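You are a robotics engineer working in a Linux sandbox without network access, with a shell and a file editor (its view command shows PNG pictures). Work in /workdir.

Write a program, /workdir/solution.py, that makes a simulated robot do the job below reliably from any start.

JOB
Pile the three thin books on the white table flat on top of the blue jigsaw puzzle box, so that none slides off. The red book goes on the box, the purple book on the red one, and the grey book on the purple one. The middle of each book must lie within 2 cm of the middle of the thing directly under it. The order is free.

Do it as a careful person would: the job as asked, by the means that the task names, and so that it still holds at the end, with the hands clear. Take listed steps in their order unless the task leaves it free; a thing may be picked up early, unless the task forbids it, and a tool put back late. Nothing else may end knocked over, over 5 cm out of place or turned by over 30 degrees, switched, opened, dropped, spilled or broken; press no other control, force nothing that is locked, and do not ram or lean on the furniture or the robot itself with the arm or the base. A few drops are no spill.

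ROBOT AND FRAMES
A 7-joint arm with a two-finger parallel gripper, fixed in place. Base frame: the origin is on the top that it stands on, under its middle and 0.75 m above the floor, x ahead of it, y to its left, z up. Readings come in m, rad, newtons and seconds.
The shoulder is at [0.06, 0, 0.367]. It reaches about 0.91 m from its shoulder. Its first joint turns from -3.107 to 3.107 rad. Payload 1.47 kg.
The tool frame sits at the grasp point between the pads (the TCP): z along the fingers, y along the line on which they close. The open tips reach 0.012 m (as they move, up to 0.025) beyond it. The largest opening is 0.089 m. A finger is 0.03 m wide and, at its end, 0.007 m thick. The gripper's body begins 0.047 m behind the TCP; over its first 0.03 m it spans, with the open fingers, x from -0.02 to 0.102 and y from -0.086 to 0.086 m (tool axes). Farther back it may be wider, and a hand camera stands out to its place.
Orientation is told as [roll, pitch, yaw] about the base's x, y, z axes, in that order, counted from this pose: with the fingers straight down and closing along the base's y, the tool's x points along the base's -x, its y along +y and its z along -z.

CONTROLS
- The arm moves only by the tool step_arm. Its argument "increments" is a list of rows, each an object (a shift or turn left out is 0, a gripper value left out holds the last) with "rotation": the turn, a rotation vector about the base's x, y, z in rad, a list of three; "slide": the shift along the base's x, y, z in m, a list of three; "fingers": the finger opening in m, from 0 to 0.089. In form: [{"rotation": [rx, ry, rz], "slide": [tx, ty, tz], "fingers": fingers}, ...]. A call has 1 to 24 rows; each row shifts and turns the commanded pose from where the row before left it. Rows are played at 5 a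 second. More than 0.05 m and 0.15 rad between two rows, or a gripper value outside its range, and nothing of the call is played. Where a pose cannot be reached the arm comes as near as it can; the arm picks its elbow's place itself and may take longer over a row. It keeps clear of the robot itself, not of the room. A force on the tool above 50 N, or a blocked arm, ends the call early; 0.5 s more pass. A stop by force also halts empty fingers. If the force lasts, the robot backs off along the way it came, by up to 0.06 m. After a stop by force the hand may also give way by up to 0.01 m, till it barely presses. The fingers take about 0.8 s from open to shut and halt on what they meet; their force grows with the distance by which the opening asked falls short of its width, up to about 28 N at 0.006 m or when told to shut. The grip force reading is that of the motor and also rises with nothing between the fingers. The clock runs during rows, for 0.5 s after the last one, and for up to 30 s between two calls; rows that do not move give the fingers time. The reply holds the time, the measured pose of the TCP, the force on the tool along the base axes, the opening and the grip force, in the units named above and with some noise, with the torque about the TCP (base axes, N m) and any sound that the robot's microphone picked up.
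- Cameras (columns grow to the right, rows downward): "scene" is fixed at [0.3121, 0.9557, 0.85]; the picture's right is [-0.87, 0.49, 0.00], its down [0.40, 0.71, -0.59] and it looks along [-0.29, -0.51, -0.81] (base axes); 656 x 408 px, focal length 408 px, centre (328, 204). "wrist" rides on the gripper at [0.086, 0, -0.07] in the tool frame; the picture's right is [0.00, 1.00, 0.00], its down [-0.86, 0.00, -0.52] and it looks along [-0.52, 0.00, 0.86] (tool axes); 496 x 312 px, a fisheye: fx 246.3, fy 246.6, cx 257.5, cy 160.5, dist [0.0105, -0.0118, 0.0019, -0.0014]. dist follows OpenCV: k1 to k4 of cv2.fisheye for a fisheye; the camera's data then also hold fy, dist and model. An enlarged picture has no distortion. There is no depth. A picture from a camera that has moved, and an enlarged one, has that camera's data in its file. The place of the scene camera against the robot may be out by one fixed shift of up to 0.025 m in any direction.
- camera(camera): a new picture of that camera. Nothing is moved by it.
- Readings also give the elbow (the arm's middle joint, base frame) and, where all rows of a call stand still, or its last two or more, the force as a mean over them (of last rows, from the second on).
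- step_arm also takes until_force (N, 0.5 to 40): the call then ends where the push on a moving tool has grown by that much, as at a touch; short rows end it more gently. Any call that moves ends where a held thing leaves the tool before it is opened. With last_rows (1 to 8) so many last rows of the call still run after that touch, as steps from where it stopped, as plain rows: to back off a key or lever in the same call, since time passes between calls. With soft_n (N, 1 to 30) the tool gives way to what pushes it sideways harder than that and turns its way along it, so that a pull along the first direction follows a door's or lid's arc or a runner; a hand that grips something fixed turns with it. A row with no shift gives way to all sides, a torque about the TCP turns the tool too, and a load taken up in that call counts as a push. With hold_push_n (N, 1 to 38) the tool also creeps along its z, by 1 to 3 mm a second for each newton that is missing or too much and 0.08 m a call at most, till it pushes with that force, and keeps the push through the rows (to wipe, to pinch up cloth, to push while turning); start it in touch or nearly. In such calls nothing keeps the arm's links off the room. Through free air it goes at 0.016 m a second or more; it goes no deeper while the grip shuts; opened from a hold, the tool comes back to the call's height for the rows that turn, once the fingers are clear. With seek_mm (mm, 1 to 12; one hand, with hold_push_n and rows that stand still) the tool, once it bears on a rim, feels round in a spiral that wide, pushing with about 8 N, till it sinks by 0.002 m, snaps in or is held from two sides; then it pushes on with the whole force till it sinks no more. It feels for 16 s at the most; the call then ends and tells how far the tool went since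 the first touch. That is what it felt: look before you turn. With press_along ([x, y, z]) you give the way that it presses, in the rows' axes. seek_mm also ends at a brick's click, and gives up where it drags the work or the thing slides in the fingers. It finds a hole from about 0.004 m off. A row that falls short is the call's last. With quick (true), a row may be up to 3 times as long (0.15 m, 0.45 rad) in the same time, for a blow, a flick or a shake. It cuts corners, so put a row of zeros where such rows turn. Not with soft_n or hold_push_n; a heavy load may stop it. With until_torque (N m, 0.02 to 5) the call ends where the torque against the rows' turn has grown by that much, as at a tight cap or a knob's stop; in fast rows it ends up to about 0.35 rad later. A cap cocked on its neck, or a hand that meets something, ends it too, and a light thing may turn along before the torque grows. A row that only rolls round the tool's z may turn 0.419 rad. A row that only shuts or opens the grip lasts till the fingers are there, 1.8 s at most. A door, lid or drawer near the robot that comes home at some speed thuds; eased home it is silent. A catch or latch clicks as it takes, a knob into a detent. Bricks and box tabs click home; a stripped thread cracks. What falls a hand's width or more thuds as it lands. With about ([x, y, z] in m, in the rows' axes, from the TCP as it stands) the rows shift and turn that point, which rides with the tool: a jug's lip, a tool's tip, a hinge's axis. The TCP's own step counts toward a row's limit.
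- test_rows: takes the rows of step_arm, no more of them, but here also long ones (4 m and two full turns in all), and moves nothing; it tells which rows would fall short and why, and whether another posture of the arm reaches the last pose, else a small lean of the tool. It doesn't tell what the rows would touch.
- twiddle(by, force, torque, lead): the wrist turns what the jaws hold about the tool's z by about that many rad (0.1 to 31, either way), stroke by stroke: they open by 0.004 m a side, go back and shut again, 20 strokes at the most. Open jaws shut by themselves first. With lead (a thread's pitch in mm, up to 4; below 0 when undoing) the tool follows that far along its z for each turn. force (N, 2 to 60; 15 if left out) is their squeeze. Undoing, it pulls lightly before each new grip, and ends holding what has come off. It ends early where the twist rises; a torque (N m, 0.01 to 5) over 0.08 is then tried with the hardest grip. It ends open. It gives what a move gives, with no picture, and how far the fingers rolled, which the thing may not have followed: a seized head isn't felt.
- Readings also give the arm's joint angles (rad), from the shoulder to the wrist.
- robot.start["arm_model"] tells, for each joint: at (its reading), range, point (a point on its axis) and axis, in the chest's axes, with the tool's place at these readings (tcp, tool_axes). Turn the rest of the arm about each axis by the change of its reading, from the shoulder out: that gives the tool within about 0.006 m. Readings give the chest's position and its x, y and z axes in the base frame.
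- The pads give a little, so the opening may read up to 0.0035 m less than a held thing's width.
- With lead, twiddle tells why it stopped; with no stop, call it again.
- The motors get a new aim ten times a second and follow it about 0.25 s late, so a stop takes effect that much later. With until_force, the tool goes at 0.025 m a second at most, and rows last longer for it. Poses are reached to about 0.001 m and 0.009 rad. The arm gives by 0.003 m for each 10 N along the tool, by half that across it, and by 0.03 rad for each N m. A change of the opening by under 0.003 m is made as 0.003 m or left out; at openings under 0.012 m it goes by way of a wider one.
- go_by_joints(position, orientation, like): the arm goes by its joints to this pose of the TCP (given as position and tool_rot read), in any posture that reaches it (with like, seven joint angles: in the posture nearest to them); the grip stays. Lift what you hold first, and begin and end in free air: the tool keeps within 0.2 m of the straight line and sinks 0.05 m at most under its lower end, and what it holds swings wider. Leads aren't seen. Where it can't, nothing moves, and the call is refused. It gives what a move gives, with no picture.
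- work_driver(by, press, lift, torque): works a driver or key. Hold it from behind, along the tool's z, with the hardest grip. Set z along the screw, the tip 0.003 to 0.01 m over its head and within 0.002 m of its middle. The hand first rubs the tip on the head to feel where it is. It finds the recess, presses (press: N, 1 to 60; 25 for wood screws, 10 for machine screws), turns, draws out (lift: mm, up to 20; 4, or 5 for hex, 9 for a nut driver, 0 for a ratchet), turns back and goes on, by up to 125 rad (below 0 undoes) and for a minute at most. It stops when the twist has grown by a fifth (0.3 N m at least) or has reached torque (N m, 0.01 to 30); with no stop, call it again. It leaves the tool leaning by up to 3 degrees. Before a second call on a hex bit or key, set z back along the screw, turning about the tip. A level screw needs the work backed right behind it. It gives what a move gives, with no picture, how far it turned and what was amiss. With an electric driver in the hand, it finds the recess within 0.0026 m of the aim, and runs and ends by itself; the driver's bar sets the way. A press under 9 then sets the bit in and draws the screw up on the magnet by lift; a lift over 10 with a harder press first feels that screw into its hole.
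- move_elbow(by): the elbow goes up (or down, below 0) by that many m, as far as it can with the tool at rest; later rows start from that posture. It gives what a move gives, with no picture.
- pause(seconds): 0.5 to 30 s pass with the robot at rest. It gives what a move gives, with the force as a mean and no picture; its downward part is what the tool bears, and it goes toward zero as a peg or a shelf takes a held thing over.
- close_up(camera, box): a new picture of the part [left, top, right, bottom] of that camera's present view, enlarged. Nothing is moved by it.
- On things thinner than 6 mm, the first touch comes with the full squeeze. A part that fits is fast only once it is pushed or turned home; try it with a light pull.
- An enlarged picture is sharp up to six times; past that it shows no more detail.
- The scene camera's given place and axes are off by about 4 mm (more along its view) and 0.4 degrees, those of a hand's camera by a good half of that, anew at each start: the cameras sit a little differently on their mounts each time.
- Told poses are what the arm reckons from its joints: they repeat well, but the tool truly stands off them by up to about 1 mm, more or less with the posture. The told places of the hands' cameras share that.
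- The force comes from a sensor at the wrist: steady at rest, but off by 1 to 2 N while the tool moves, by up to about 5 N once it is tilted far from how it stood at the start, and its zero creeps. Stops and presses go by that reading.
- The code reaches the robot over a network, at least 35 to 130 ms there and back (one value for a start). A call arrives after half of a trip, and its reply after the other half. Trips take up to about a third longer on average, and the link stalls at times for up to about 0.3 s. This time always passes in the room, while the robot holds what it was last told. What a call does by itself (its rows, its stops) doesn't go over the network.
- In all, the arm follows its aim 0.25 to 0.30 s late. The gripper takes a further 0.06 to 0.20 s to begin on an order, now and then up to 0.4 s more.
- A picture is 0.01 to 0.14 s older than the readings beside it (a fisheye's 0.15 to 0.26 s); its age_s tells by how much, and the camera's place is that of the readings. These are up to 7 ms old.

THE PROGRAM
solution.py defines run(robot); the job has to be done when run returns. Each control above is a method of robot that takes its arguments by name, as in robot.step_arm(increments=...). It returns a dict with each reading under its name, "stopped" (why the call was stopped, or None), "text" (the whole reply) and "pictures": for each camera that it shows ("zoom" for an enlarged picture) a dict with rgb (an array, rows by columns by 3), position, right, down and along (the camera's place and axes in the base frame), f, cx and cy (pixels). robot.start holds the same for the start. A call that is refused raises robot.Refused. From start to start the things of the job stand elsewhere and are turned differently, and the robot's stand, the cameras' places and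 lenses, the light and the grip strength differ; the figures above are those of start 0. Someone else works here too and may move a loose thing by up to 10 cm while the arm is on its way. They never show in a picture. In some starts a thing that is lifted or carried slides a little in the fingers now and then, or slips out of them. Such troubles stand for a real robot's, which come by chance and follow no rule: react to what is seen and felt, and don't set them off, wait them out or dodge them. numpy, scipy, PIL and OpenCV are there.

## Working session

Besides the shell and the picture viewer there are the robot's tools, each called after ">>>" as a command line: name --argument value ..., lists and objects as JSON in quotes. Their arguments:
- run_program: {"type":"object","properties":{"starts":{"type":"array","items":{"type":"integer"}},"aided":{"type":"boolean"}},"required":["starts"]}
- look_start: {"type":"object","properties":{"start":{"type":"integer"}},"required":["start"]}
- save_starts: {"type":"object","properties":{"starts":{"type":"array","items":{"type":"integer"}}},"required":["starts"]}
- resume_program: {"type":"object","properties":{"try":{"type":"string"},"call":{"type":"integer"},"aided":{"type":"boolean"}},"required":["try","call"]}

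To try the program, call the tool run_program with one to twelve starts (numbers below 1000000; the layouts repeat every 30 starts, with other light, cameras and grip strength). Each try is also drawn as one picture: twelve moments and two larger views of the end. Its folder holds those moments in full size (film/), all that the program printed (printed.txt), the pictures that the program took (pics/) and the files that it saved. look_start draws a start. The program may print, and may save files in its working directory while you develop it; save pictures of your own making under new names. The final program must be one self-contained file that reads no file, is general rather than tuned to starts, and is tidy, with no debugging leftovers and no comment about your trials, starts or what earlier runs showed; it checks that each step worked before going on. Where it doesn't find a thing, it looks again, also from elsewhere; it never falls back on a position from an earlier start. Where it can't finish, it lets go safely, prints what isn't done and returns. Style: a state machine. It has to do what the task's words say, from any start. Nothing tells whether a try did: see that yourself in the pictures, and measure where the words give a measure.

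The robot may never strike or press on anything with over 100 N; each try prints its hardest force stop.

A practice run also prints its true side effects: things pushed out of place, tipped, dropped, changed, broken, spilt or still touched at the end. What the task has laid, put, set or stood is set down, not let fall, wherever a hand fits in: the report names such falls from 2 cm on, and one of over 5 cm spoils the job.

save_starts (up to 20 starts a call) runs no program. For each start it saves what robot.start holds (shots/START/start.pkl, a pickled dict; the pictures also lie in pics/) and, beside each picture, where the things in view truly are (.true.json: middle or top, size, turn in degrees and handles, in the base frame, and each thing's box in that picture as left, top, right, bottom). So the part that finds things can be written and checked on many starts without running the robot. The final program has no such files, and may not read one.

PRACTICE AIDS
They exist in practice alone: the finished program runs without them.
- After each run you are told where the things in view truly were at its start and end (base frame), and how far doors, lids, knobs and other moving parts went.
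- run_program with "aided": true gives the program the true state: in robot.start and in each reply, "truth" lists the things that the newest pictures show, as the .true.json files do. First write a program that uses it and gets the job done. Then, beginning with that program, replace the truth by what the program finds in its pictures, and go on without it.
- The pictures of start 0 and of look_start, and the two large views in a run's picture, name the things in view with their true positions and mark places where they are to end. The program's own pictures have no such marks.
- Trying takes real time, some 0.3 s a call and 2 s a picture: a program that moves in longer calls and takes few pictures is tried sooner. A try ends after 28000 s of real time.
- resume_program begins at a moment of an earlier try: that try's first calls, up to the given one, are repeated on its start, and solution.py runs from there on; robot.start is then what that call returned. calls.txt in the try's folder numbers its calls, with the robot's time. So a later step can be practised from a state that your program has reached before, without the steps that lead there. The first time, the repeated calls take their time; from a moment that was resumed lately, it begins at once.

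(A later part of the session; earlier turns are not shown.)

```bash
cd /workdir; cat src/30_vision.py
```

```text
# ---------------------------------------------------------------- vision


class View:
    """A picture, with its camera and the parts of the robot that stand in the way."""

    def __init__(self, picture, reading, shift=0.0):
        self.eye = np.array(picture["position"], float) + shift
        self.axes = np.array([picture["right"], picture["down"], picture["along"]], float).T
        self.focal = np.array([picture["f"], picture.get("fy", picture["f"])])
        self.middle = np.array([picture["cx"], picture["cy"]]) - 0.5
        self.fisheye = picture.get("dist") if picture.get("model") == "fisheye" else None
        self.image = np.log(cv2.GaussianBlur(np.asarray(picture["rgb"], np.float32), (0, 0), 0.6) + 6)
        q = np.array(reading["joint angles"])
        parts = (link_balls(q), placed_balls(*forward(q)["tool"], hand_balls(reading["gripper_width"])))
        centres, radii = (np.concatenate(column) for column in zip(*parts))
        radii = np.maximum(radii + 0.004, 0.012)
        apart = np.linalg.norm(centres - self.eye, axis=1) > radii + 0.025
        self.balls = centres[apart] - self.eye, radii[apart]

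    def project(self, points):
        """Pixels of the points, and whether they lie in the picture."""
        d = (points - self.eye) @ self.axes
        off_axis = np.arctan2(np.hypot(d[..., 0], d[..., 1]), d[..., 2])
        if self.fisheye is None:
            plane = d[..., :2] / np.maximum(d[..., 2:], 1e-6)
        else:
            radius = off_axis * np.polyval([*self.fisheye[::-1], 1], off_axis ** 2)
            plane = d[..., :2] * (radius / (np.hypot(d[..., 0], d[..., 1]) + 1e-9))[..., None]
        pixels = self.middle + self.focal * plane
        inside = (pixels > 1).all(-1) & (pixels < np.array(self.image.shape[1::-1]) - 2).all(-1)
        return pixels, inside & (off_axis < 0.98)

    def colours(self, points):
        """Log colours at the points, which come in two or more dimensions."""
        pixels = np.clip(self.project(points)[0], -9, 9999).astype(np.float32)
        rows = pixels.reshape(-1, pixels.shape[-2], 2)
        colours = cv2.remap(self.image, rows, None, cv2.INTER_LINEAR, borderMode=cv2.BORDER_REPLICATE)
        return colours.reshape(points.shape)

    def sees(self, points, blocks):
        seen = self.project(points)[1]
        rays = (points[seen] - self.eye).astype(np.float32)
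        length = np.linalg.norm(rays, axis=1, keepdims=True)
        centres, radii = self.balls
        along = (rays / length) @ centres.T.astype(np.float32)
        hidden = ((along > np.sqrt((centres ** 2).sum(1) - radii ** 2)) & (along < length)).any(1)
        for block in blocks:
            hidden |= block.hides(self.eye, points[seen], np.array([0.002, 0.002, -0.002]))
        seen[seen] = ~hidden
        return seen


def ramp(value, low, high):
    return np.clip((value - low) / (high - low), 0, 1)


def likeness(colours, colour):
    """How well log colours match (hue, hue tolerance, least saturation), from 0 to 1; None is grey."""
    red, blue = colours[..., 0] - colours[..., 1], colours[..., 2] - colours[..., 1]
    saturation = np.hypot(red, blue)
    if colour is None:
        return ramp(saturation, 0.27, 0.17) * ramp(colours[..., 1], np.log(40), np.log(60))
    hue, tolerance, least = colour
    off = np.abs(wrap(np.degrees(np.arctan2(blue, red)) - hue, 360))
    return ramp(off, tolerance * 1.2, tolerance * 0.8) * ramp(saturation, least * 0.7, least * 1.3)


def edge_strength(view, points, normal, shifts):
    """Step in colour across short pieces of an edge (pieces by samples by 3), for each shift along its normal.

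    Returns the step, from 0 to 1, and the log colours on the inner and on the outer side.
    """
    ends = view.project(points[:, [0, -1]])[0]
    run = ends[:, 1] - ends[:, 0]
    across = view.project(points[:, 0] + 0.001 * normal)[0] - ends[:, 0]
    per_mm = np.abs(run[:, 0] * across[:, 1] - run[:, 1] * across[:, 0]) / np.linalg.norm(run, axis=1)
    pixel = np.clip(0.001 / (per_mm + 1e-6), 0.0008, 0.006)

    def beside(pixels):
        offsets = shifts + pixels * pixel[:, None]
        return view.colours(points[:, None] + offsets[..., None, None] * normal).mean(2)

    step = np.linalg.norm(beside(1) - beside(-1), axis=-1)
    per_pixel = pixel.mean() / (shifts[1] - shifts[0])
    step -= grey_opening(step, (1, 1 + 2 * int(4 * per_pixel)))  # the soft rims of shadows don't count
    return step / (maximum_filter(step, (1, 1 + 2 * int(2.5 * per_pixel))) + 0.07), beside(-2.8), beside(2.8)


def outline_pieces(thing, view, blocks, shifts):
    """The visible pieces of a thing's level edges: (axis, sign, place along the edge, is top, strengths)."""
    pieces = []
    for axis, sign in itertools.product((0, 1), (1, -1)):
        normal, along = sign * thing.axes[:, axis], thing.axes[:, 1 - axis]
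        count = round(thing.half[1 - axis] / 0.011)
        places = np.linspace(-1, 1, count * 7).reshape(count, 7) * (thing.half[1 - axis] - 0.008)
        beyond = sign * thing.local(view.eye)[axis] - thing.half[axis]
        for level in (1, -1) if beyond > 0.04 else (1,):
            middle = thing.centre + normal * thing.half[axis] + level * thing.half[2] * thing.axes[:, 2]
            points = middle + places[..., None] * along
            seen = view.sees(points + 0.003 * UP, blocks).all(1)
            if seen.any():
                strengths, inner, outer = edge_strength(view, points[seen], normal, shifts)
                like = likeness(inner, thing.colour)
                strengths = strengths * (like if level == 1 else 0.6)
                if thing.colour and (level == -1 or beyond < -0.02):
                    strengths = strengths * (1 - 0.7 * likeness(outer, thing.colour))
                pieces += [(axis, sign, p, level == 1, s) for p, s in zip(places[seen].mean(1), strengths)]
    return pieces


def refine(thing, views, blocks, span=0.015):
    """Shift and turn a thing in its plane until its edges match the views; returns it and a score from 0 to 1."""
    for reach in (span, min(span, 0.008), 0.004):
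        shifts = np.arange(-reach - 0.012, reach + 0.0121, 0.0005)
        pieces = [piece for view in views for piece in outline_pieces(thing, view, blocks, shifts)]
        if len({piece[0] for piece in pieces}) < 2:
            return thing, 0.0
        axis, sign, place, is_top, strengths = (np.array(column) for column in zip(*pieces))
        moves = np.arange(-reach, reach + 1e-6, 0.0005)
        turns = np.linspace(-1, 1, 41) * min(7 * reach, 0.25)
        swing = np.where(axis == 0, -place, place)
        offsets = sign[:, None, None] * (moves + swing[:, None, None] * turns[:, None])
        index = np.clip(np.rint((offsets - shifts[0]) / 0.0005).astype(int), 0, len(shifts) - 1)
        fit = gaussian_filter1d(strengths, 1.0, axis=1)[np.arange(len(pieces))[:, None, None], index]
        sums = [fit[axis == a].sum(0) for a in (0, 1)]
        turn = np.argmax(sums[0].max(1) + sums[1].max(1))
        best = np.array([total[turn].argmax() for total in sums])
        thing = thing.posed(thing.centre + thing.axes[:, :2] @ moves[best], thing.axes @ rot(2, turns[turn]))
    matched = ramp(fit[np.arange(len(pieces)), turn, best[axis]], 0.15, 0.45)
    least = min(matched[is_top & (axis == a)].sum() for a in (0, 1))
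    edges = matched[is_top].sum() / (is_top.sum() + 2) * ramp(least, 0.5, 3)
    return thing, float(edges * face_match(thing, views, blocks))


def face_match(thing, views, blocks):
    """The share of a thing's visible top that is plain and of its colour."""
    steps = np.linspace(-0.85, 0.85, 13)
    points = thing.grid(steps, steps, [1])
    patches = points[:, None] + np.array([[-1, -1], [-1, 1], [1, -1], [1, 1]]) @ thing.axes[:, :2].T * 0.004
    shares = []
    for view in views:
        colours = view.colours(patches)[view.sees(points, blocks)]
        plain = ramp(np.ptp(colours.mean(2), axis=1), 0.3, 0.15)
        shares += list(plain * likeness(colours.mean(1), thing.colour))
    return sum(shares) / max(len(shares), 20)


def top_view(view, centre, radius, height, blocks, cell):
    """A level plane as seen from above: its points, log colours and which of them the view shows."""
    steps = np.arange(-round(radius / cell), round(radius / cell) + 1) * cell
    x, y = np.meshgrid(centre[0] + steps, centre[1] + steps)
    points = np.stack([x, y, np.full_like(x, height)], -1)
    return points, view.colours(points), view.sees(points, blocks)


def guesses(thing, view, blocks, centre, radius, allowed):
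    """The likeliest poses of a thing at its present height, within a radius of a centre."""
    cell = 0.005
    points, colours, seen = top_view(view, centre, radius + 0.18, thing.top, blocks, cell)
    size, half = len(points), np.rint(thing.half[:2] / cell).astype(int)
    layers = np.dstack([colours, likeness(colours, thing.colour) * seen]).astype(np.float32)
    seen = cv2.erode(seen.astype(np.float32), np.ones((3, 3)))
    scores, yaws = np.zeros((size, size), np.float32), np.zeros((size, size))
    for degrees in range(0, 180, 4):
        warp = cv2.getRotationMatrix2D(((size - 1) / 2,) * 2, degrees, 1)
        view_layers, valid = (cv2.warpAffine(layer, warp, (size, size)) for layer in (layers, seen))
        colours, like = view_layers[..., :3], view_layers[..., 3]
        strength, weight = 0, 2.0
        for axis in (0, 1):
            third = 2 * half[1 - axis] // 3
            piece = (1, third) if axis == 0 else (third, 1)
            step = cv2.blur(np.roll(colours, 1, 1 - axis) - np.roll(colours, -1, 1 - axis), piece)
            step = np.sqrt(np.einsum("ijk,ijk->ij", step, step))
            shown, inner = cv2.blur(valid, piece) > 0.9, cv2.blur(like, piece)
            for sign in (1, -1):
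                cue = step / (step + 0.1) * shown * np.roll(inner, 2 * sign, 1 - axis)
                for place in (-third, 0, third):
                    shift = ((-sign * half[axis], place), (1 - axis, axis))
                    strength = strength + np.roll(cue, *shift)
                    weight = weight + np.roll(shown, *shift)
        face = tuple(int(h) for h in 2 * half - 3)
        rough = np.abs(cv2.Laplacian(colours[..., 1], -1, ksize=3)) > 0.6
        filled = cv2.blur(like * ~rough, face) / np.maximum(cv2.blur(valid, face), 0.3)
        score = cv2.warpAffine((strength / weight * np.minimum(filled, 1) ** 2).astype(np.float32), warp,
                               (size, size), flags=cv2.INTER_LINEAR | cv2.WARP_INVERSE_MAP)
        yaws[score > scores] = np.radians(degrees)
        scores = np.maximum(scores, score)
    near = np.hypot(points[..., 0] - centre[0], points[..., 1] - centre[1]) < radius
    peaks = np.argwhere(near & allowed(points) & (scores > 0.08) & (scores == maximum_filter(scores, 7)))
    peaks = sorted(map(tuple, peaks), key=lambda peak: -scores[peak])[:5]
    return [thing.lying(points[peak], thing.yaw + wrap(yaws[peak] - thing.yaw, np.pi), thing.bottom) for peak in peaks]


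def rough_edge(views, things):
    """The straight line with the table and the things inside it and the floor outside: (outward, offset) or None."""
    cell, spots, votes = 0.004, [], []
    for view in views:
        points, colours, seen = top_view(view, view.eye, 0.3, 0.0, things + STAND, cell)
        floor, table = (cv2.erode(np.float32(likeness(colours, colour) * seen), np.ones((2, 2), np.uint8))
                        for colour in (FLOOR_COLOUR, None))
        floor = cv2.morphologyEx(floor, cv2.MORPH_OPEN, np.ones((3, 3), np.uint8))
        vote = table * (cv2.dilate(floor, np.ones((15, 15), np.uint8)) > 0.5) - 8 * floor
        spots.append(points[np.abs(vote) > 0.1])
        votes.append(vote[np.abs(vote) > 0.1])
    spots, votes = np.concatenate(spots), np.concatenate(votes)
    inner = np.array([thing.centre for thing in things] + [SHOULDER])
    best = (50.0, None)
    for angle in np.radians(np.arange(0, 360, 0.5)):
        out = direction(angle)
        least = (inner @ out).max()
        sums, offsets = np.histogram(np.maximum(spots @ out, least), 100, (least, least + 0.2), weights=votes)
        inside = np.cumsum(sums)
        if inside.max() > best[0]:
            best = (inside.max(), (out, offsets[inside.argmax() + 1]))
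    return best[1]


def fine_edge(views, blocks, out, offset):
    """The table's edge, fitted to the pieces of it that show from nearly above: (outward, offset) or None."""
    for reach, swing in ((0.012, 0.05), (0.004, 0.01)):
        along, shifts = np.cross(UP, out), np.arange(-reach - 0.025, reach + 0.0251, 0.0005)
        places, strengths = [], []
        for view in views:
            steps = view.eye @ along + np.linspace(-0.24, 0.24, 80 * 3).reshape(80, 3)
            points = out * offset + steps[..., None] * along
            seen = view.sees(points, blocks).all(1)
            if seen.any() and abs(view.eye @ out - offset) < 0.15:
                step, inner, outer = edge_strength(view, points[seen], out, shifts)
                places += list(steps[seen].mean(1))
                strengths += list(step * likeness(inner, None) * (0.2 + 0.8 * likeness(outer, FLOOR_COLOUR)))
        if not places:
            return None
        middle, places = np.mean(places), np.array(places) - np.mean(places)
        moves, turns = np.arange(-reach, reach, 0.0005), np.linspace(-swing, swing, 41)
        index = np.rint((moves - places[:, None, None] * turns[:, None] - shifts[0]) / 0.0005).astype(int)
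        fit = gaussian_filter1d(np.array(strengths), 3, axis=1)[np.arange(len(places))[:, None, None],
                                                                np.clip(index, 0, len(shifts) - 1)]
        turn, move = np.unravel_index(fit.sum(0).argmax(), fit.shape[1:])
        on_edge = out * (offset + moves[move]) + along * middle
        out = rot(2, turns[turn]) @ out
        offset = on_edge @ out
    matched = places[fit[:, turn, move] > 0.3]
    return (out, offset) if len(matched) > 8 and np.std(matched) > 0.07 else None


def camera_shift(view, pairs):
    """The shift of a camera that brings things, as it saw them, to where they are known to be."""
    normal, pull = 0.003 * np.eye(3), np.zeros(3)
    for seen, known in pairs:
        ray = seen.centre - view.eye
        across = np.eye(3) - np.outer(ray, ray) / (ray @ ray)
        normal, pull = normal + across, pull + across @ (known.centre - seen.centre)
    return np.linalg.solve(normal, pull)
```

```bash
cd /workdir; cat src/40_plan.py
```

```text
# ---------------------------------------------------------------- planning

EDGE_DEPTH = 0.028  # how far inside the table's edge the middle of a book stays when it is slid out
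LEAST_GRIP, MOST_GRIP = 0.026, 0.035  # the depth of the pads on a book
FINGER_ROOM = 0.008  # between the lower finger and the edge that the book juts out over
LAY_TILT = np.radians(5)
GRASP_OPENING, RELEASE_OPENING = 0.055, 0.058


def posture_costs(pose, blocks):
    """The postures at a pose that keep the links clear, and how awkward each is."""
    q = postures(*pose)
    if not len(q):
        return q, np.zeros(0)
    room = gap(*link_balls(q), blocks)
    to_limit = np.minimum(q - JOINT_LIMITS[:, 0], JOINT_LIMITS[:, 1] - q)
    costs = 0.4 * q[:, 2] ** 2 + 0.1 * q[:, 4] ** 2 + (ramp(to_limit, 0.4, 0) ** 2).sum(1) + 2 * ramp(room, 0.06, 0.015) ** 2
    return q[room > 0.015], costs[room > 0.015]


def track(poses, blocks, start=None):
    """A smooth run of postures through closely spaced poses, or None."""
    q, costs = posture_costs(poses[0], blocks) if start is None else (np.array([start]), np.zeros(1))
    layers, links = [q], []
    for pose in poses[1:]:
        q, own = posture_costs(pose, blocks)
        if not len(q) or not len(layers[-1]):
            return None
        steps = np.abs(q[:, None] - layers[-1])
        totals = costs + 8 * (steps ** 2).sum(-1) + np.where(steps.max(-1) > 0.45, np.inf, 0)
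        layers.append(q)
        links.append(totals.argmin(1))
        costs = totals.min(1) + own
    if not np.isfinite(costs).any():
        return None
    chosen = [costs.argmin()]
    for link in reversed(links):
        chosen.append(link[chosen[-1]])
    return [layer[i] for layer, i in zip(layers, reversed(chosen))]


def between(*poses, step=0.035, turn=0.12):
    """Evenly spaced poses along straight legs."""
    out = [poses[0]]
    for (p0, r0), (p1, r1) in zip(poses, poses[1:]):
        spin = turn_between(r0, r1)
        count = int(np.ceil(max(np.linalg.norm(p1 - p0) / step, np.linalg.norm(spin) / turn, 1e-6)))
        out += [(p0 + (p1 - p0) * k / count, turned(spin * k / count) @ r0) for k in range(1, count + 1)]
    return out


def stacked(poses):
    return np.array([pose[0] for pose in poses]), np.array([pose[1] for pose in poses])


def plan_travel(start, goal, opening, blocks):
    """Postures between which the empty hand goes freely, by its joints, from one posture to another."""
    def free(a, b):
        q = np.linspace(a, b, 12 + int(25 * np.abs(b - a).max()))
        room = np.minimum(gap(*link_balls(q), blocks), hand_gap(forward(q)["tool"], opening, blocks))
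        from_ends = np.minimum(*(np.abs(q - end).max(1) for end in (a, b)))
        return (room > np.minimum(0.03, min(room[0], room[-1]) - 0.004 + 0.03 * from_ends)).all()

    def raised(q):
        found = [q]
        for rise, inward in ((0.07, 0), (0.15, 0), (0.1, 0.08), (0.2, 0.1), (0.15, -0.08)):
            position, axes = forward(q)["tool"]
            options = posture_costs((position + UP * rise - direction(q[0]) * inward, axes), blocks)[0]
            if len(options):
                found.append(options[np.abs(options - q).sum(1).argmin()])
        return found

    ups, downs = [q for q in raised(start) if free(start, q)], [q for q in raised(goal) if free(q, goal)]
    upright = [np.array([q[0], 0.1, q[2], 1.8, 0, 0.7, q[6]]) for q in (start, goal)]
    middles = [[], upright[:1], upright[1:], [np.mean(upright, 0)], upright]
    routes = [[start, up] + middle + [down, goal] for up in ups for down in downs for middle in middles]
    for route in sorted(routes, key=lambda r: np.linalg.norm(np.diff(r, axis=0), axis=1).sum()):
        if all(free(a, b) for a, b in zip(route[1:-2], route[2:-1])):
            return [b for a, b in zip(route, route[1:]) if np.abs(b - a).max() > 1e-6]
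    return None


def plan_looks(target, height, blocks, swing=0.0):
    """Postures, best first, from which the hand camera looks down on a point."""
    found = []
    for lean, off in itertools.product(np.radians([21, 10, 32, 0, 43, 55]), np.radians(range(-90, 91, 30))):
        heading = bearing(target - SHOULDER) + off
        axes = hanging_hand(heading, lean)
        eye = target + height * (UP - np.tan(lean - np.radians(21)) * direction(heading))
        pose = eye - axes @ HAND_CAMERA, axes
        if hand_gap(pose, OPEN, blocks) > 0.03:
            q, costs = posture_costs(pose, blocks)
            if len(q):
                cost = costs.min() + 4 * abs(lean - np.radians(21)) + 0.4 * abs(off - swing)
                found.append((cost, q[costs.argmin()]))
    return [q for _, q in sorted(found, key=lambda option: option[0])]


def slide_is_free(room, book, target):
    """Whether a book can slide straight to a target without meeting a thing."""
    steps = np.linspace(-1, 1, 13)
    rim = np.r_[book.grid(steps, [-1, 1], [0]), book.grid([-1, 1], steps, [0])]
    shifts = np.linspace(0 * UP, target.centre - book.centre, 2 + int(flat_distance(book.centre, target.centre) / 0.015))
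    blocks = [block for block in room.obstacles(book, *room.riders(book)) if block.top > book.centre[2]]
    room_left = gap(rim + shifts[:, None], 0.0, blocks)
    return (room_left > min(0.006, room_left[0] - 0.002)).all() and room_left[-1] > 0.006


def plan_slide(room, book, target):
    """How shut fingertips on a book slide it to a target: (posture above it, pose at the touch) or None."""
    shift, riders = target.centre - book.centre, room.riders(book)
    spots = book.grid(np.linspace(-0.8, 0.8, 17), np.linspace(-0.75, 0.75, 13), [1])
    usable = np.minimum(room.footing(book, spots), room.footing(book, spots + shift)) > 0.035
    for rider in riders:
        usable &= rider.inset(spots) < -0.024
    spots = spots[usable]
    if not len(spots):
        return None
    blocks = room.obstacles(book, *riders)
    radial = bearing(book.centre + shift / 2 - SHOULDER)
    options = itertools.product(np.radians([10, 0, 22, 35, 48]), np.radians(range(-90, 91, 30)), (0, 0.03, 0.06))
    for lean, off, nearer in sorted(options, key=lambda o: 2 * abs(o[0] - 0.17) + 0.5 * abs(o[1]) + 20 * o[2]):
        axes = hanging_hand(radial + off, lean)
        spot = spots[np.linalg.norm(spots - book.centre + nearer * direction(radial), axis=1).argmin()]
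        touch = spot - axes @ np.array([-0.015 if lean else 0.0, 0, fingertip(0.0)]), axes
        way = between(shifted(touch, 0.05 * UP), touch, shifted(touch, shift), shifted(touch, shift + 0.05 * UP))
        if (hand_gap(stacked(way), 0.0, blocks).min() > 0.012
                and all(hand_gap(touch, 0.0, [rider]) > 0.006 for rider in riders)):
            run = track(way, blocks)
            if run is not None and min(q[3] for q in run) > 0.9 and max(q[3] for q in run) < 2.75:
                return run[0], touch
    return None


def grasp_way(room, book, quarter, slant, offset):
    """The poses (above, before, at) of a level hand that takes a book by a jutting side, or None.

    `quarter` picks the side, `slant` turns the fingers from square to it, `offset` shifts them along it.
    """
    heading = book.yaw + quarter * np.pi / 2
    inward, fingers = direction(heading), direction(heading + slant)
    axes = level_hand(heading + slant, np.sign(np.cross(UP, fingers) @ (room.out + 0.1 * room.along)))
    position = book.centre + offset * np.cross(UP, inward)
    corners = position + fingertip(0.023) * fingers + np.outer([-0.016, 0.016], axes[:, 0])
    reach = ((corners - book.centre) @ inward).max() + book.half[quarter % 2]
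    back = max((room.depth(corners).max() + FINGER_ROOM) / -(inward @ room.out), reach - MOST_GRIP)
    if reach - back < LEAST_GRIP:
        return None
    pose = position - back * inward, axes
    before = shifted(pose, -fingers * (reach - back + 0.018) / np.cos(slant))
    way = [shifted(before, 0.11 * UP), before, pose]
    poses = stacked(between(*way, step=0.015))
    if (hand_gap(poses, GRASP_OPENING, room.obstacles(book)).min() < 0.006
            or hand_gap(poses, GRASP_OPENING, [book]).min() < 0.004):
        return None
    return way if len(postures(*pose)) and track(between(*way), room.obstacles(book)) else None


class Laying:
    """One way to lay a held book on a support: the tool's pose as the book touches, and the way out afterwards.

    The book's far side goes down first. `quarter` and `skew` turn it against the support, `sideways` shifts it
    along the support's edge, and the hand leaves along its fingers (`back_out`) or square to that edge.
    """

    def __init__(self, held, support, quarter, skew, sideways, back_out):
        grip = held.local(np.zeros(3))[:2]
        axis = np.argmax(np.abs(grip) - held.half[:2])
        heading = support.yaw + quarter * np.pi / 2 + skew
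        inward, across = direction(heading), direction(heading + np.pi / 2)
        yaw = heading - axis * np.pi / 2 + np.pi * (grip[axis] > 0)
        book = held.lying(support.centre + sideways * across, yaw, support.top)
        pads = placed_balls(*tool_at(held, book), hand_balls(0.023)[:12])[0]
        depth = book.inset(pads).max()
        backs = np.arange(0, 0.25, 0.001)
        outside = support.inset(pads - backs[:, None, None] * inward).max(1) < -FINGER_ROOM - 0.003
        self.book = book = book.moved(-backs[outside.argmax()] * inward)
        self.margin = support.inset(book.centre)
        self.cost = 1.2 * (quarter % 2 != axis) + 4 * abs(skew) + 12 * abs(sideways) + 0.05 * back_out
        hinge, tilt = book.centre + inward * book.half[axis] - UP * book.half[2], turned(LAY_TILT * across)
        self.pose = tool_at(held, book.posed(hinge + tilt @ (book.centre - hinge), tilt @ book.axes))
        fingers = direction(bearing(self.pose[1][:, 2]))
        self.hover = shifted(self.pose, 0.025 * UP)
        self.away = shifted(self.pose, -(depth + 0.017) * (fingers / (fingers @ inward) if back_out else inward))
        self.clear = shifted(self.away, 0.09 * UP)

    def fits(self, blocks):
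        way = self.hover, self.pose, self.away, self.clear
        return (self.margin > 0.02 and len(postures(*self.pose)) > 0
                and hand_gap(stacked(between(*way, step=0.015)), RELEASE_OPENING, blocks).min() > 0.006
                and track(between(*way), blocks) is not None)


def plan_carry(room, held, pose, laying, start=None):
    """Postures that carry a held book, level and low over the table, from a pose to above its support."""
    blocks = room.obstacles(held)
    steps = np.linspace(-1, 1, 7)
    points = held.grid(steps, steps, [-1, 1])
    points = np.c_[points, np.zeros(len(points))]
    for extra in (0.0, 0.03, 0.075):
        height = max(laying.hover[0][2] + extra, pose[0][2])
        ends = [shifted(end, UP * (height - end[0][2])) for end in (pose, laying.hover)]
        straight = between(*ends)
        outward = direction(bearing(ends[0][0] + ends[1][0] - 2 * SHOULDER))
        for bow in (0.0, -0.06, 0.06):
            bends = np.sin(np.linspace(0, np.pi, len(straight)))
            across = [shifted(step, bow * bend * outward) for step, bend in zip(straight, bends)]
            if (hand_gap(stacked(across), 0.023, blocks).min() < 0.018
                    or gap(*placed_balls(*stacked(across), points), blocks).min() < 0.014):
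                continue
            poses = between(pose, ends[0])[:-1] + across + between(ends[1], laying.hover)[1:]
            rest = between(laying.hover, laying.pose, laying.away)[1:]
            run = track(poses + rest, blocks, start)
            if run is not None:
                return run[:len(poses)]
    return None


def plan_laying(room, held, pose, support, start=None):
    """The best way to lay a held book down that can be reached from a pose: (laying, postures) or None."""
    choices = itertools.product(range(4), np.radians([0, -12, 12, -25, 25]), (0, -0.035, 0.035), (False, True))
    layings = sorted((Laying(held, support, *choice) for choice in choices), key=lambda laying: laying.cost)
    for laying in itertools.islice((laying for laying in layings if laying.fits(room.obstacles(held))), 12):
        run = plan_carry(room, held, pose, laying, start)
        if run is not None:
            return laying, run
    return None


def plan_route(room, book, target):
    """The places, one or two, by which a book slides to a target, or None."""
    if slide_is_free(room, book, target):
        return [target]
    spots = [book.lying(room.point(place, depth), book.yaw, 0.0)
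             for place in np.arange(0.2, 0.8, 0.04) for depth in np.arange(0.05, FREE_DEPTH - 0.1, 0.04)]
    spots.sort(key=lambda spot: flat_distance(book.centre, spot.centre) + flat_distance(spot.centre, target.centre))
    return next(([spot, target] for spot in spots if flat_distance(spot.centre, SHOULDER) < 0.72
                 and slide_is_free(room, spot, target) and slide_is_free(room, book, spot)), None)


def plan_pick(room, book, support, straight=True):
    """Where on the table's edge to take a book, and how, so that it can be laid down: (book there, way) or None."""
    here = book.centre @ room.along
    places = [(-1.0, book)] if room.depth(book.centre) < 0.065 else []
    for place in here + np.arange(-0.7, 0.6, 0.02):
        target = book.lying(room.point(place, EDGE_DEPTH), book.yaw, 0.0)
        if 0.15 < place < 0.65 and slide_is_free(room, book if straight else target, target):
            places.append((1.5 * abs(place - here), target))
    quarters = [quarter for quarter in range(4) if direction(book.yaw + quarter * np.pi / 2) @ room.out < -0.55]
    grips = itertools.product(quarters, np.radians([0, 15, -15, 28, -28, 38, -38, 48, -48]), (0, 0.03, -0.03))
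    picks = sorted(((cost + 0.6 * (grip[0] % 2 == 0) + 0.8 * abs(grip[1]) + 12 * abs(grip[2]), i, grip)
                    for grip in grips for i, (cost, _) in enumerate(places)), key=lambda pick: pick[0])
    laid, best = {}, (np.inf, None)
    for cost, i, grip in picks:
        target = places[i][1]
        way = grasp_way(room, target, *grip) if cost + laid.get(grip, 0) < best[0] else None
        if way is not None:
            found = plan_laying(room, in_tool(target, way[-1]), way[-1], support)
            laid[grip] = np.inf if found is None else found[0].cost
            if cost + laid[grip] < best[0]:
                best = (cost + laid[grip], (target, way))
    return best[1]


def plan_making_room(room, book, support):
    """A slide of another book after which this one can be piled: that book at its new place, or None."""
    options = []
    if support.name != BOX.name:
        options += [support.moved(0.045 * direction(support.yaw + quarter * np.pi / 2)) for quarter in (1, 3, 0, 2)]
    loose = [other for other in room.others(book, BOX) if room.under(other) is None]
    options += [other.moved(along * room.along - inward * room.out)
                for along, inward in ((0.08, 0), (-0.08, 0), (0, 0.1), (0.1, 0.1), (-0.1, 0.1), (0, 0.2)) for other in loose]
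    for target in options:
        other = room.things[target.name]
        if (room.footing(other, target.centre) > 0.022 and slide_is_free(room, other, target)
                and flat_distance(target.centre, SHOULDER) < 0.8 and plan_slide(room, other, target)):
            trial = room.with_thing(target)
            if plan_pick(trial, book, trial.things[support.name]):
                return target
    return None
```

```bash
cd /workdir; cat src/50_arm.py src/60_eyes.py src/70_job.py
```

```text
# ---------------------------------------------------------------- the robot's controls


class Setback(Exception):
    """A step did not work out as planned."""


class Arm:
    """Moves the robot and keeps its newest readings."""

    def __init__(self, robot):
        self.robot, self.reading = robot, robot.start

    @property
    def pose(self):
        axes = Rotation.from_euler("xyz", self.reading["tool_rot"]).as_matrix() @ TOOL_DOWN
        return np.array(self.reading["position"]), axes

    @property
    def posture(self):
        return np.array(self.reading["joint angles"])

    @property
    def opening(self):
        return self.reading["gripper_width"]

    def call(self, control, **arguments):
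        try:
            self.reading = getattr(self.robot, control)(**arguments)
        except self.robot.Refused as refusal:
            raise Setback(f"{control} was refused: {refusal}") from refusal
        return self.reading

    def force(self):
        return np.array(self.call("pause", seconds=0.5)["ft_force"])

    def view(self, camera, shift=0.0):
        return View(self.robot.camera(camera=camera)["pictures"][camera], self.reading, shift)

    def follow(self, poses, opening=None, **guards):
        """Play one row for each step between poses; returns whether all of them ran."""
        rows = [{"slide": (b[0] - a[0]).tolist(), "rotation": turn_between(a[1], b[1]).tolist()}
                for a, b in zip(poses, poses[1:])]
        if opening is not None:
            rows[0]["fingers"] = opening
        return not any(self.call("step_arm", increments=rows[i:i + 24], **guards)["stopped"]
                       for i in range(0, len(rows), 24))

    def move(self, *poses, step=0.025, opening=None, **guards):
        return self.follow(between(self.pose, *poses, step=step, turn=0.08), opening, **guards)

    def grip(self, opening):
        self.follow([self.pose] * 2, opening)

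    def hop(self, posture):
        position, axes = forward(posture)["tool"]
        orientation = Rotation.from_matrix(axes @ TOOL_DOWN).as_euler("xyz")
        self.call("go_by_joints", position=position.tolist(), orientation=orientation.tolist(), like=posture.tolist())
        if self.reading["stopped"]:
            raise Setback(f"the arm was stopped: {self.reading['stopped']}")

    def travel(self, posture, blocks):
        """Take the empty hand to a posture."""
        route = plan_travel(self.posture, posture, max(self.opening, 0.02), blocks)
        if route is None:
            raise Setback("there is no free way for the arm")
        for start, goal in zip([self.posture] + route, route):
            for stop in np.linspace(start, goal, 2 + int(np.abs(goal - start)[:6].max() / 1.0))[1:]:
                self.hop(stop)
# ---------------------------------------------------------------- keeping track of the things

SURE = 0.55  # the least score of a fit that is believed


class Eyes:
    """Looks for the things, and keeps the room's picture of them up to date."""

    def __init__(self, arm, room):
        self.arm, self.room = arm, room
        self.scene_shift = np.zeros(3)
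        self.views = []

    def scene(self):
        return self.arm.view("scene", self.scene_shift)

    def look_down(self, point, swing=0.0):
        """A picture of the hand camera from above a point."""
        blocks = self.room.obstacles()
        for posture in plan_looks(point, 0.34 if self.room.out is None else 0.28, blocks, swing)[:4]:
            if plan_travel(self.arm.posture, posture, OPEN, blocks) is not None:
                self.arm.travel(posture, blocks)
                self.arm.force()
                self.views.append(self.arm.view("wrist"))
                return self.views[-1]
        raise Setback("the hand camera can't get above a place")

    def fits(self, thing, view, centre, radius):
        """The likely poses of a thing in a view, best first, each with its score."""
        blocks = self.room.others(thing) + STAND
        found = [refine(guess, [view], blocks, 0.025)
                 for guess in guesses(thing, view, blocks, centre, radius, self.room.in_work_area)]
        return sorted((fit for fit in found if self.room.is_free(fit[0])), key=lambda fit: -fit[1])

    def confirm(self, guess, swing=0.0):
        """Look from above for a thing near a guess; returns whether it is there."""
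        view = self.look_down(guess.centre + UP * guess.half[2], swing)
        fit, score = refine(guess, [view], self.room.others(guess) + STAND, 0.025)
        if score < 0.7:
            fit, score = max([(fit, score)] + self.fits(guess, view, guess.centre, 0.14), key=lambda fit: fit[1])
        if score < SURE:
            return False
        if flat_distance(fit.centre, guess.centre) > 0.06:
            return self.confirm(fit, swing)
        self.room.things[fit.name] = fit
        return True

    def find(self, thing):
        """Find a thing anywhere: by the scene camera first, then by the hand camera from place to place."""
        thing = thing.lying(thing.centre, thing.yaw, 0.0)
        scene = self.scene()
        for guess, score in self.fits(thing, scene, SHOULDER, 0.95)[:3]:
            if score > 0.3 and self.confirm(guess):
                return
        for point in self.room.lookouts(scene):
            for guess, score in self.fits(thing, self.look_down(point), point, 0.3)[:1]:
                if score > 0.4 and self.confirm(guess):
                    return
        raise Setback(f"the {thing.name} is not to be seen")

    def find_edge(self):
        edge = rough_edge(self.views, self.room.others())
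        if edge is None:
            self.look_beside_books()
            raise Setback("the table's edge is not to be seen")
        self.room.set_edge(*edge)

    def measure_edge(self):
        edge = fine_edge(self.views, self.room.others() + STAND, self.room.out, self.room.offset)
        if edge is None:
            self.look_beside_books()
            raise Setback("too little of the table's edge is to be seen")
        self.room.set_edge(*edge)

    def look_beside_books(self):
        for a, b in itertools.combinations(self.room.others(BOX), 2):
            self.look_down((a.centre + b.centre) / 2)

    def calibrate(self):
        """Correct the scene camera's place by the things that the hand camera has measured."""
        for span in (0.035, 0.008):
            view = self.scene()
            fits = [(*refine(thing, [view], self.room.others(thing) + STAND, span), thing)
                    for thing in self.room.others()]
            self.scene_shift = self.scene_shift + camera_shift(
                view, [(fit, thing) for fit, score, thing in fits if score > SURE])

    def has_moved(self, thing, view):
        """Whether a view shows a thing at another place; if so, the room takes that place over."""
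        blocks = self.room.others(thing) + STAND
        score = refine(thing, [view], blocks, 0.006)[1]
        steps = np.linspace(-1, 1, 7)
        shown = view.sees(thing.grid(steps, steps, [1]), blocks).mean()
        if score > 0.7 or (thing.colour is None and shown < 0.3):
            return False
        for fit, better in self.fits(thing, view, thing.centre, 0.13)[:1]:
            if better > max(SURE, score + 0.15) and flat_distance(fit.centre, thing.centre) > 0.009:
                self.room.move(thing, fit)
                return True
        return False

    def glance(self, *but):
        """The names of the things that the scene camera sees elsewhere than they were."""
        view = self.scene()
        loose = [thing for thing in self.room.others(*but) if self.room.under(thing) is None]
        return [thing.name for thing in loose if self.has_moved(thing, view)]

    def measure_pile(self, top, swing=0.0):
        """Look down on the pile and measure its top book, then whatever shows of the things below it."""
        if not self.confirm(top, swing):
            return False
        top = self.room.things[top.name]
        for model in (BOX,) + BOOKS:
            thing = self.room.things[model.name]
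            if thing.top < top.centre[2] and (model is BOX or self.room.under(thing)):
                if not self.has_moved(thing, self.views[-1]):
                    fit, score = refine(thing, self.views[-1:], self.room.others(thing) + STAND, 0.01)
                    if score > SURE:
                        self.room.things[thing.name] = fit
                self.room.things[top.name] = top
        return True
# ---------------------------------------------------------------- the state machine

PRESS_FORCE = 10.0
CENTRED, TOLERANCE = 0.007, 0.02
MOST_SETBACKS, MOST_STEPS = 14, 150


class Job:
    """The states of the job; each does one step and returns the state that follows."""

    def __init__(self, robot):
        self.arm, self.room = Arm(robot), Room()
        self.eyes = Eyes(self.arm, self.room)
        self.rank = 0  # of the book in work
        self.target = self.way = self.held = self.laying = self.empty_force = None
        self.trail, self.way_out = [], []
        self.surveyed = False

    @property
    def book(self):
        return self.room.things[BOOKS[self.rank].name]

    @property
    def support(self):
        return self.room.things[((BOX,) + BOOKS)[self.rank].name]

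    def run(self):
        state, setbacks = self.survey, 0
        for _ in range(MOST_STEPS):
            try:
                state = state()
            except Setback as setback:
                print(f"{state.__name__}: {setback}")
                setbacks += 1
                state = self.recover if setbacks <= MOST_SETBACKS else None
            if state is None:
                break
        self.report()

    def survey(self):
        for thing in BOOKS[:2] + (BOX,):
            if thing.name not in self.room.things:
                self.eyes.find(thing)
        self.eyes.find_edge()
        self.eyes.find(BOOKS[2])
        self.eyes.measure_edge()
        self.eyes.calibrate()
        self.surveyed = True
        return self.choose

    def choose(self):
        """Go on with the lowest book that is not yet in its place."""
        for self.rank in range(len(BOOKS)):
            if self.room.under(self.book) is not self.support:
                return self.locate
            if flat_distance(self.book.centre, self.support.centre) > CENTRED:
                return self.centre
        return self.inspect

    def locate(self):
        if not self.eyes.confirm(self.book):
            self.eyes.find(self.book)
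        self.eyes.glance(self.book)
        return self.plan

    def plan(self):
        room, book = self.room, self.book
        pick = plan_pick(room, book, self.support) or plan_pick(room, book, self.support, straight=False)
        if pick is not None and pick[0] is book:
            self.way = pick[1]
            return self.grasp
        route = pick and plan_route(room, book, pick[0])
        self.target = route[0] if route else plan_making_room(room, book, self.support)
        if self.target is None:
            raise Setback(f"there is no way to bring the {book.name} to the pile")
        return self.slide

    def slide(self):
        """Slide the book toward the table's edge, or another one out of its way."""
        self.press_and_slide(self.target)
        if self.target.name != self.book.name and not self.eyes.confirm(self.room.things[self.target.name]):
            raise Setback(f"the {self.target.name} is not where it was slid to")
        return self.locate

    def press_and_slide(self, target):
        arm, room = self.arm, self.room
        book = room.things[target.name]
        plan = plan_slide(room, book, target)
        if plan is None:
            raise Setback(f"the fingertips can't slide the {book.name}")
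        posture, touch = plan
        arm.travel(posture, room.obstacles())
        arm.grip(0.0)
        self.way_out = [shifted(touch, 0.05 * UP)]
        missed = arm.move(shifted(touch, -0.007 * UP), step=0.004, until_force=4)
        if missed or abs(arm.pose[0][2] - touch[0][2]) > 0.005:
            raise Setback(f"the fingertips did not meet the {book.name}")
        if self.eyes.has_moved(book, arm.view("wrist")) or self.eyes.glance():
            raise Setback("something has been moved")
        start, shift = arm.pose, target.centre - book.centre
        press = {"hold_push_n": PRESS_FORCE, "press_along": [0, 0, -1]}
        slid = arm.follow([start] * 3 + between(start, shifted(start, shift), step=0.009), **press)
        rest = (start[0] + shift - arm.pose[0]) * [1, 1, 0]
        if slid and 0.002 < np.linalg.norm(rest) < 0.02:
            arm.follow(between(start, shifted(start, rest), step=0.009), **press)
        room.move(book, book.moved((arm.pose[0] - start[0]) * [1, 1, 0]))
        self.way_out = [shifted(arm.pose, 0.05 * UP)]
        self.withdraw()

    def withdraw(self):
        way_out, self.way_out = self.way_out, []
        for pose in way_out:
            self.arm.move(pose, step=0.015)

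    def grasp(self):
        arm, room, book = self.arm, self.room, self.book
        above, before, at = self.way
        blocks = room.obstacles(book)
        run = plan_laying(room, in_tool(book, at), at, self.support)[1]
        run = track(between(at, before, above), blocks, run[0]) or track(between(at, before, above), blocks)
        arm.grip(GRASP_OPENING)
        arm.travel(run[-1], room.obstacles())
        self.way_out = [above]
        if not arm.move(before):
            raise Setback("the hand met something beside the table")
        self.empty_force = arm.force()
        self.way_out = [before, above]
        if not arm.move(at, step=0.005, until_force=6):
            raise Setback(f"the fingers met something on their way to the {book.name}")
        if self.eyes.glance():
            raise Setback("something has been moved")
        arm.grip(0.0)
        self.held = in_tool(book, arm.pose)
        self.trail = [arm.posture]
        self.check_grip()
        arm.move(shifted(arm.pose, 0.015 * UP), step=0.005)
        self.check_grip()
        return self.carry

    def check_grip(self):
        if abs(self.arm.opening - 2 * self.held.half[2]) > 0.005:
            raise Setback(f"the {self.held.name} is not between the fingers")
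        self.room.things[self.held.name] = held_at(self.held, self.arm.pose)

    def carry(self):
        arm, room = self.arm, self.room
        plan = (plan_laying(room, self.held, arm.pose, self.support, arm.posture)
                or plan_laying(room, self.held, arm.pose, self.support))
        if plan is None:
            raise Setback(f"there is no way to lay the {self.held.name} down")
        self.laying, run = plan
        for first in range(0, len(run) - 1, 5):
            if np.abs(run[first] - arm.posture).max() > 0.15:
                arm.hop(run[first])
            self.trail.append(arm.posture)
            arrived = arm.move(*[forward(posture)["tool"] for posture in run[first + 1:first + 6]], step=0.02)
            self.check_grip()
            if not arrived:
                raise Setback(f"the way with the {self.held.name} was stopped")
        return self.carry if self.eyes.glance(self.held) else self.lay

    def lay(self):
        arm, laying = self.arm, self.laying
        arm.move(laying.pose, step=0.003, until_force=8)
        self.check_grip()
        if arm.pose[0][2] > laying.pose[0][2] + 0.006:
            raise Setback(f"the {self.held.name} met something too early")
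        for opening in (0.034, 0.046, RELEASE_OPENING):
            arm.grip(opening)
        self.room.things[self.held.name], self.held = laying.book, None
        arm.force()
        self.way_out = [laying.away, laying.clear]
        self.withdraw()
        if not self.eyes.measure_pile(self.book):
            raise Setback(f"the {self.book.name} is not where it was laid")
        return self.choose

    def centre(self):
        self.press_and_slide(self.book.lying(self.support.centre, self.book.yaw, self.support.top))
        top = max(self.room.others(), key=lambda thing: thing.top)
        if not self.eyes.measure_pile(top):
            raise Setback(f"the {top.name} is not where it was slid to")
        return self.choose

    def inspect(self):
        return None

    def recover(self):
        if self.held is not None:
            self.arm.view("scene"), self.arm.view("wrist")
            return None
        self.withdraw()
        return self.choose if self.surveyed else self.survey

    def report(self):
        pass


def run(robot):
    Job(robot).run()
```

```bash
cd /workdir; cat dev/log.py dev/build.sh dev/data.py dev/p1.py
```

```text
# ---- development logging
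import pickle, time, functools
np.set_printoptions(precision=4, suppress=True, linewidth=200)
_call = Arm.call
TRUTH = {}
KEY = {'mou': 'red book', 'gar': 'purple book', 'des': 'grey book', 'f j': 'jigsaw box'}
JOB = []
def _logged(self, control, **a):
    try:
        r = _call(self, control, **a)
    except Setback as e:
        print('    !', e); raise
    extra = {k: v for k, v in a.items() if k in ('until_force', 'hold_push_n', 'camera')}
    if 'increments' in a: extra['n'] = len(a['increments'])
    if 'like' in a: extra['dq'] = round(float(np.abs(np.array(a['like']) - r['joint angles']).max()), 2)
    print('    %5.1f %s %s p%s r%s F%s M%s w%.4f g%.0f q%s %s' % (r['clock'], control, extra, r['position'], r['tool_rot'], r['ft_force'], r['moment'], r['gripper_width'], r['grasp_force'], np.round(r['joint angles'], 2).tolist(), ('STOP ' + r['stopped'][:150]) if r['stopped'] else ''), *[f'SOUND {l}' for l in r['text'].split('\n') if 'sound' in l.lower() or 'thud' in l.lower() or 'heard' in l.lower()])
    return r
Arm.call = _logged
def _view(self, camera, shift=0.0):
    r = self.robot.camera(camera=camera)
    things = r.get('truth') or []
    things = things if isinstance(things, list) else things['things']
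    now = {KEY[t['name'][5:8]]: t for t in things if t['name'][:2] == 'bo'}
    TRUTH.update(now)
    _view.n += 1
    print('      picture', _view.n, camera, [(k[:3], t['centre'], t['tilt']) for k, t in now.items()])
    room = JOB[0].room if JOB else None
    pickle.dump(dict(camera=camera, picture=r['pictures'][camera], reading={k: v for k, v in self.reading.items() if k != 'pictures'}, shift=shift, truth=now,
                     state=STATE[-1] if STATE else '', things=room and {k: (t.centre, t.axes) for k, t in room.things.items()}, edge=room and (room.out, room.offset)), open('view%03d.pkl' % _view.n, 'wb'))
    return View(r['pictures'][camera], self.reading, shift)
_view.n = 0
Arm.view = _view
STATE = []
def _wrap_state(name):
    f = getattr(Job, name)
    @functools.wraps(f)
    def g(self):
        if not JOB: JOB.append(self)
        STATE.append(name); t0 = time.process_time()
        print('STATE', name, self.rank)
        try:
            return f(self)
        finally:
            print('  END %s cpu %.1f' % (name, time.process_time() - t0), ' '.join('%s%s %.0f%s' % (k[:3], np.round(t.centre, 3), np.degrees(t.yaw), ' err%s' % np.round(1000 * (t.centre - TRUTH[k]['centre'])).astype(int) if k in TRUTH else '') for k, t in self.room.things.items()))
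            if name == 'survey' and self.room.out is not None: print('  EDGE %.2f %.4f shift' % (np.degrees(bearing(self.room.out)), self.room.offset), self.eyes.scene_shift)
    setattr(Job, name, g)
for _n in 'survey choose locate plan slide grasp carry lay centre inspect recover put_back free let_go drag_clear finish'.split():
    if hasattr(Job, _n): _wrap_state(_n)
_refine = refine
def refine(thing, views, blocks, span=0.015):
    fit, score = _refine(thing, views, blocks, span)
    print('        refine %s span %.3f -> %s %.1f score %.2f moved %.0f' % (thing.name[:3], span, np.round(fit.centre, 3), np.degrees(fit.yaw), score, 1000 * flat_distance(fit.centre, thing.centre)))
    return fit, score
#!/bin/bash
cd /workdir
if [ "$1" = final ]; then cat src/*.py > solution.py; else cat src/*.py dev/log.py $@ > solution.py; fi
python3 -m py_compile solution.py
import json,pickle,glob
for f in sorted(glob.glob('src/[1-4]*.py')): exec(compile(open(f).read(),f,'exec'))
np.set_printoptions(precision=3,suppress=True,linewidth=200)
NAMES={'box of jigsaw puzzle':BOX,'book mountain roads':BOOKS[0],'book garden stories':BOOKS[1],'book desert cooking':BOOKS[2]}
def load(s):
    d=pickle.load(open(f'shots/{s}/start.pkl','rb'));T={}
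    for t in json.load(open(f'shots/{s}/pics/000_scene.true.json'))['things']:
        if t['name'] in NAMES:
            m=NAMES[t['name']];T[m.name]=m.lying(t['centre'],np.radians(t['yaw']+(0 if m is BOX else 90)),0)
    return d,T
def overlay(rgb,v,things,col=(0,255,0),k=1,im=None):
    if im is None: im=cv2.resize(np.ascontiguousarray(rgb[:,:,::-1]),None,fx=k,fy=k,interpolation=cv2.INTER_CUBIC)
    g=np.linspace(-1,1,15)
    for t in things:
        for P in (t.grid(g,[1],[1]),t.grid(g,[-1],[1]),t.grid([1],g,[1]),t.grid([-1],g,[1])):
            px,ok=v.project(P)
            if ok.sum()>1: cv2.polylines(im,[np.rint(((px[ok]+.5)*k-.5)*16).astype(np.int32)],False,col,1,cv2.LINE_AA,4)
    return im
def sheet(ims,cols,name='dev/a.png'):
    h=max(i.shape[0] for i in ims);w=max(i.shape[1] for i in ims)
    ims=[cv2.copyMakeBorder(i,0,h-i.shape[0],0,w-i.shape[1],0) for i in ims]
    while len(ims)%cols: ims.append(ims[0]*0)
    cv2.imwrite(name,np.vstack([np.hstack(ims[i:i+cols]) for i in range(0,len(ims),cols)]))
def true_room(T):
    room=Room();room.things=dict(T);r=T['red book'];n=r.axes[:,1]*np.sign(r.axes[:,1]@(r.centre-T['jigsaw box'].centre))
    room.set_edge(n,r.centre@n+0.05);return room
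def loadview(f):
    d=pickle.load(open(f,'rb'));v=View(d['picture'],d['reading'],d['shift']);v.rgb=d['picture']['rgb'];v.d=d
    room=Room();M={m.name:m for m in (BOX,)+BOOKS}
    room.things={k:M[k].posed(*p) for k,p in (d['things'] or {}).items()}
    if d['edge'] and d['edge'][0] is not None: room.set_edge(*d['edge'])
    return v,room
def drawedge(im,v,e,col=(0,255,255),k=1):
    out,off=e;al=np.cross(UP,out);P=out*off+al*np.linspace(-1,1,200)[:,None];px,ok=v.project(P)
    if ok.sum()>1: cv2.polylines(im,[np.rint(((px[ok]+.5)*k-.5)*16).astype(np.int32)],False,col,1,cv2.LINE_AA,4)
exec(open('dev/data.py').read())
import time,sys
mode=sys.argv[3] if len(sys.argv)>3 else ''
seed=int(sys.argv[4]) if len(sys.argv)>4 else 0
for s in range(int(sys.argv[1]),int(sys.argv[2])):
    rng=np.random.default_rng(seed*100+s)
    d,T=load(s);room=true_room(T);row='%2d'%s
    if mode=='move':
        while True:
            m=list(T.values())[rng.integers(4)];m=T['jigsaw box'] if rng.random()<.3 else m
            t=m.posed(m.centre+direction(rng.uniform(0,7))*rng.uniform(.05,.1),m.axes)
            if slide_is_free(room,t,t) and room.depth(t.centre)>0.045: room.things[t.name]=t;break
        row+=' '+m.name[:3]
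    support=room.things[BOX.name]
    for m in BOOKS:
        t0=time.time();book=room.things[m.name];note=''
        if mode=='drop':
            for k in range(200):
                f=rng.random();t=book.lying(room.point(.4,.03)*f+(1-f)*support.centre+rng.normal(0,.04,3),rng.uniform(0,7),0)
                if slide_is_free(room,t,t) and room.depth(t.centre)>0.02: book=room.things[m.name]=t;break
        if not plan_looks(book.centre,0.27,room.obstacles()): row+=' NOLOOK'
        r=plan_pick(room,book,support)
        if r is None:
            r=plan_pick(room,book,support,False);note+=' detour'
            if r and not plan_route(room,book,r[0]): r=None
        if r is None:
            t=plan_making_room(room,book,support)
            if t is None: row+=' | NOPICK %.0fs'%(time.time()-t0);break
            note=' ROOM '+t.name[:3];room.things[t.name]=t;support=room.things[support.name];r=plan_pick(room,book,support)
        target,way=r;held=in_tool(target,way[-1]);lay,run=plan_laying(room,held,way[-1],support)
        for t in plan_route(room,book,target) if target is not book else []:
            if not plan_slide(room,room.things[m.name],t): note+=' NOSLIDE'
            room.things[m.name]=t
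        room.things[m.name]=lay.book
        if not plan_looks(lay.book.centre,0.27,room.obstacles()): row+=' NOLOOK2'
        low=room.things[BOX.name]
        for b in BOOKS[:BOOKS.index(m)+1]:
            b=room.things[b.name];sh=(low.centre-b.centre)*[1,1,0]
            if np.linalg.norm(sh)>.005:
                if not plan_slide(room,b,b.moved(sh)): note+=' NOSLIDE2'+b.name[:3]
                for x in [b]+room.riders(b): room.things[x.name]=x.moved(sh)
            low=room.things[b.name]
        row+=' | ds%5.2f phi%3.0f c%.1f m%2.0f n%2d%s %.1fs'%((target.centre-book.centre)@room.along,np.degrees(np.arcsin(way[-1][1][:,2]@room.along)),lay.cost,lay.margin*1000,len(run),note,time.time()-t0)
        support=low
    print(row,flush=True)
```

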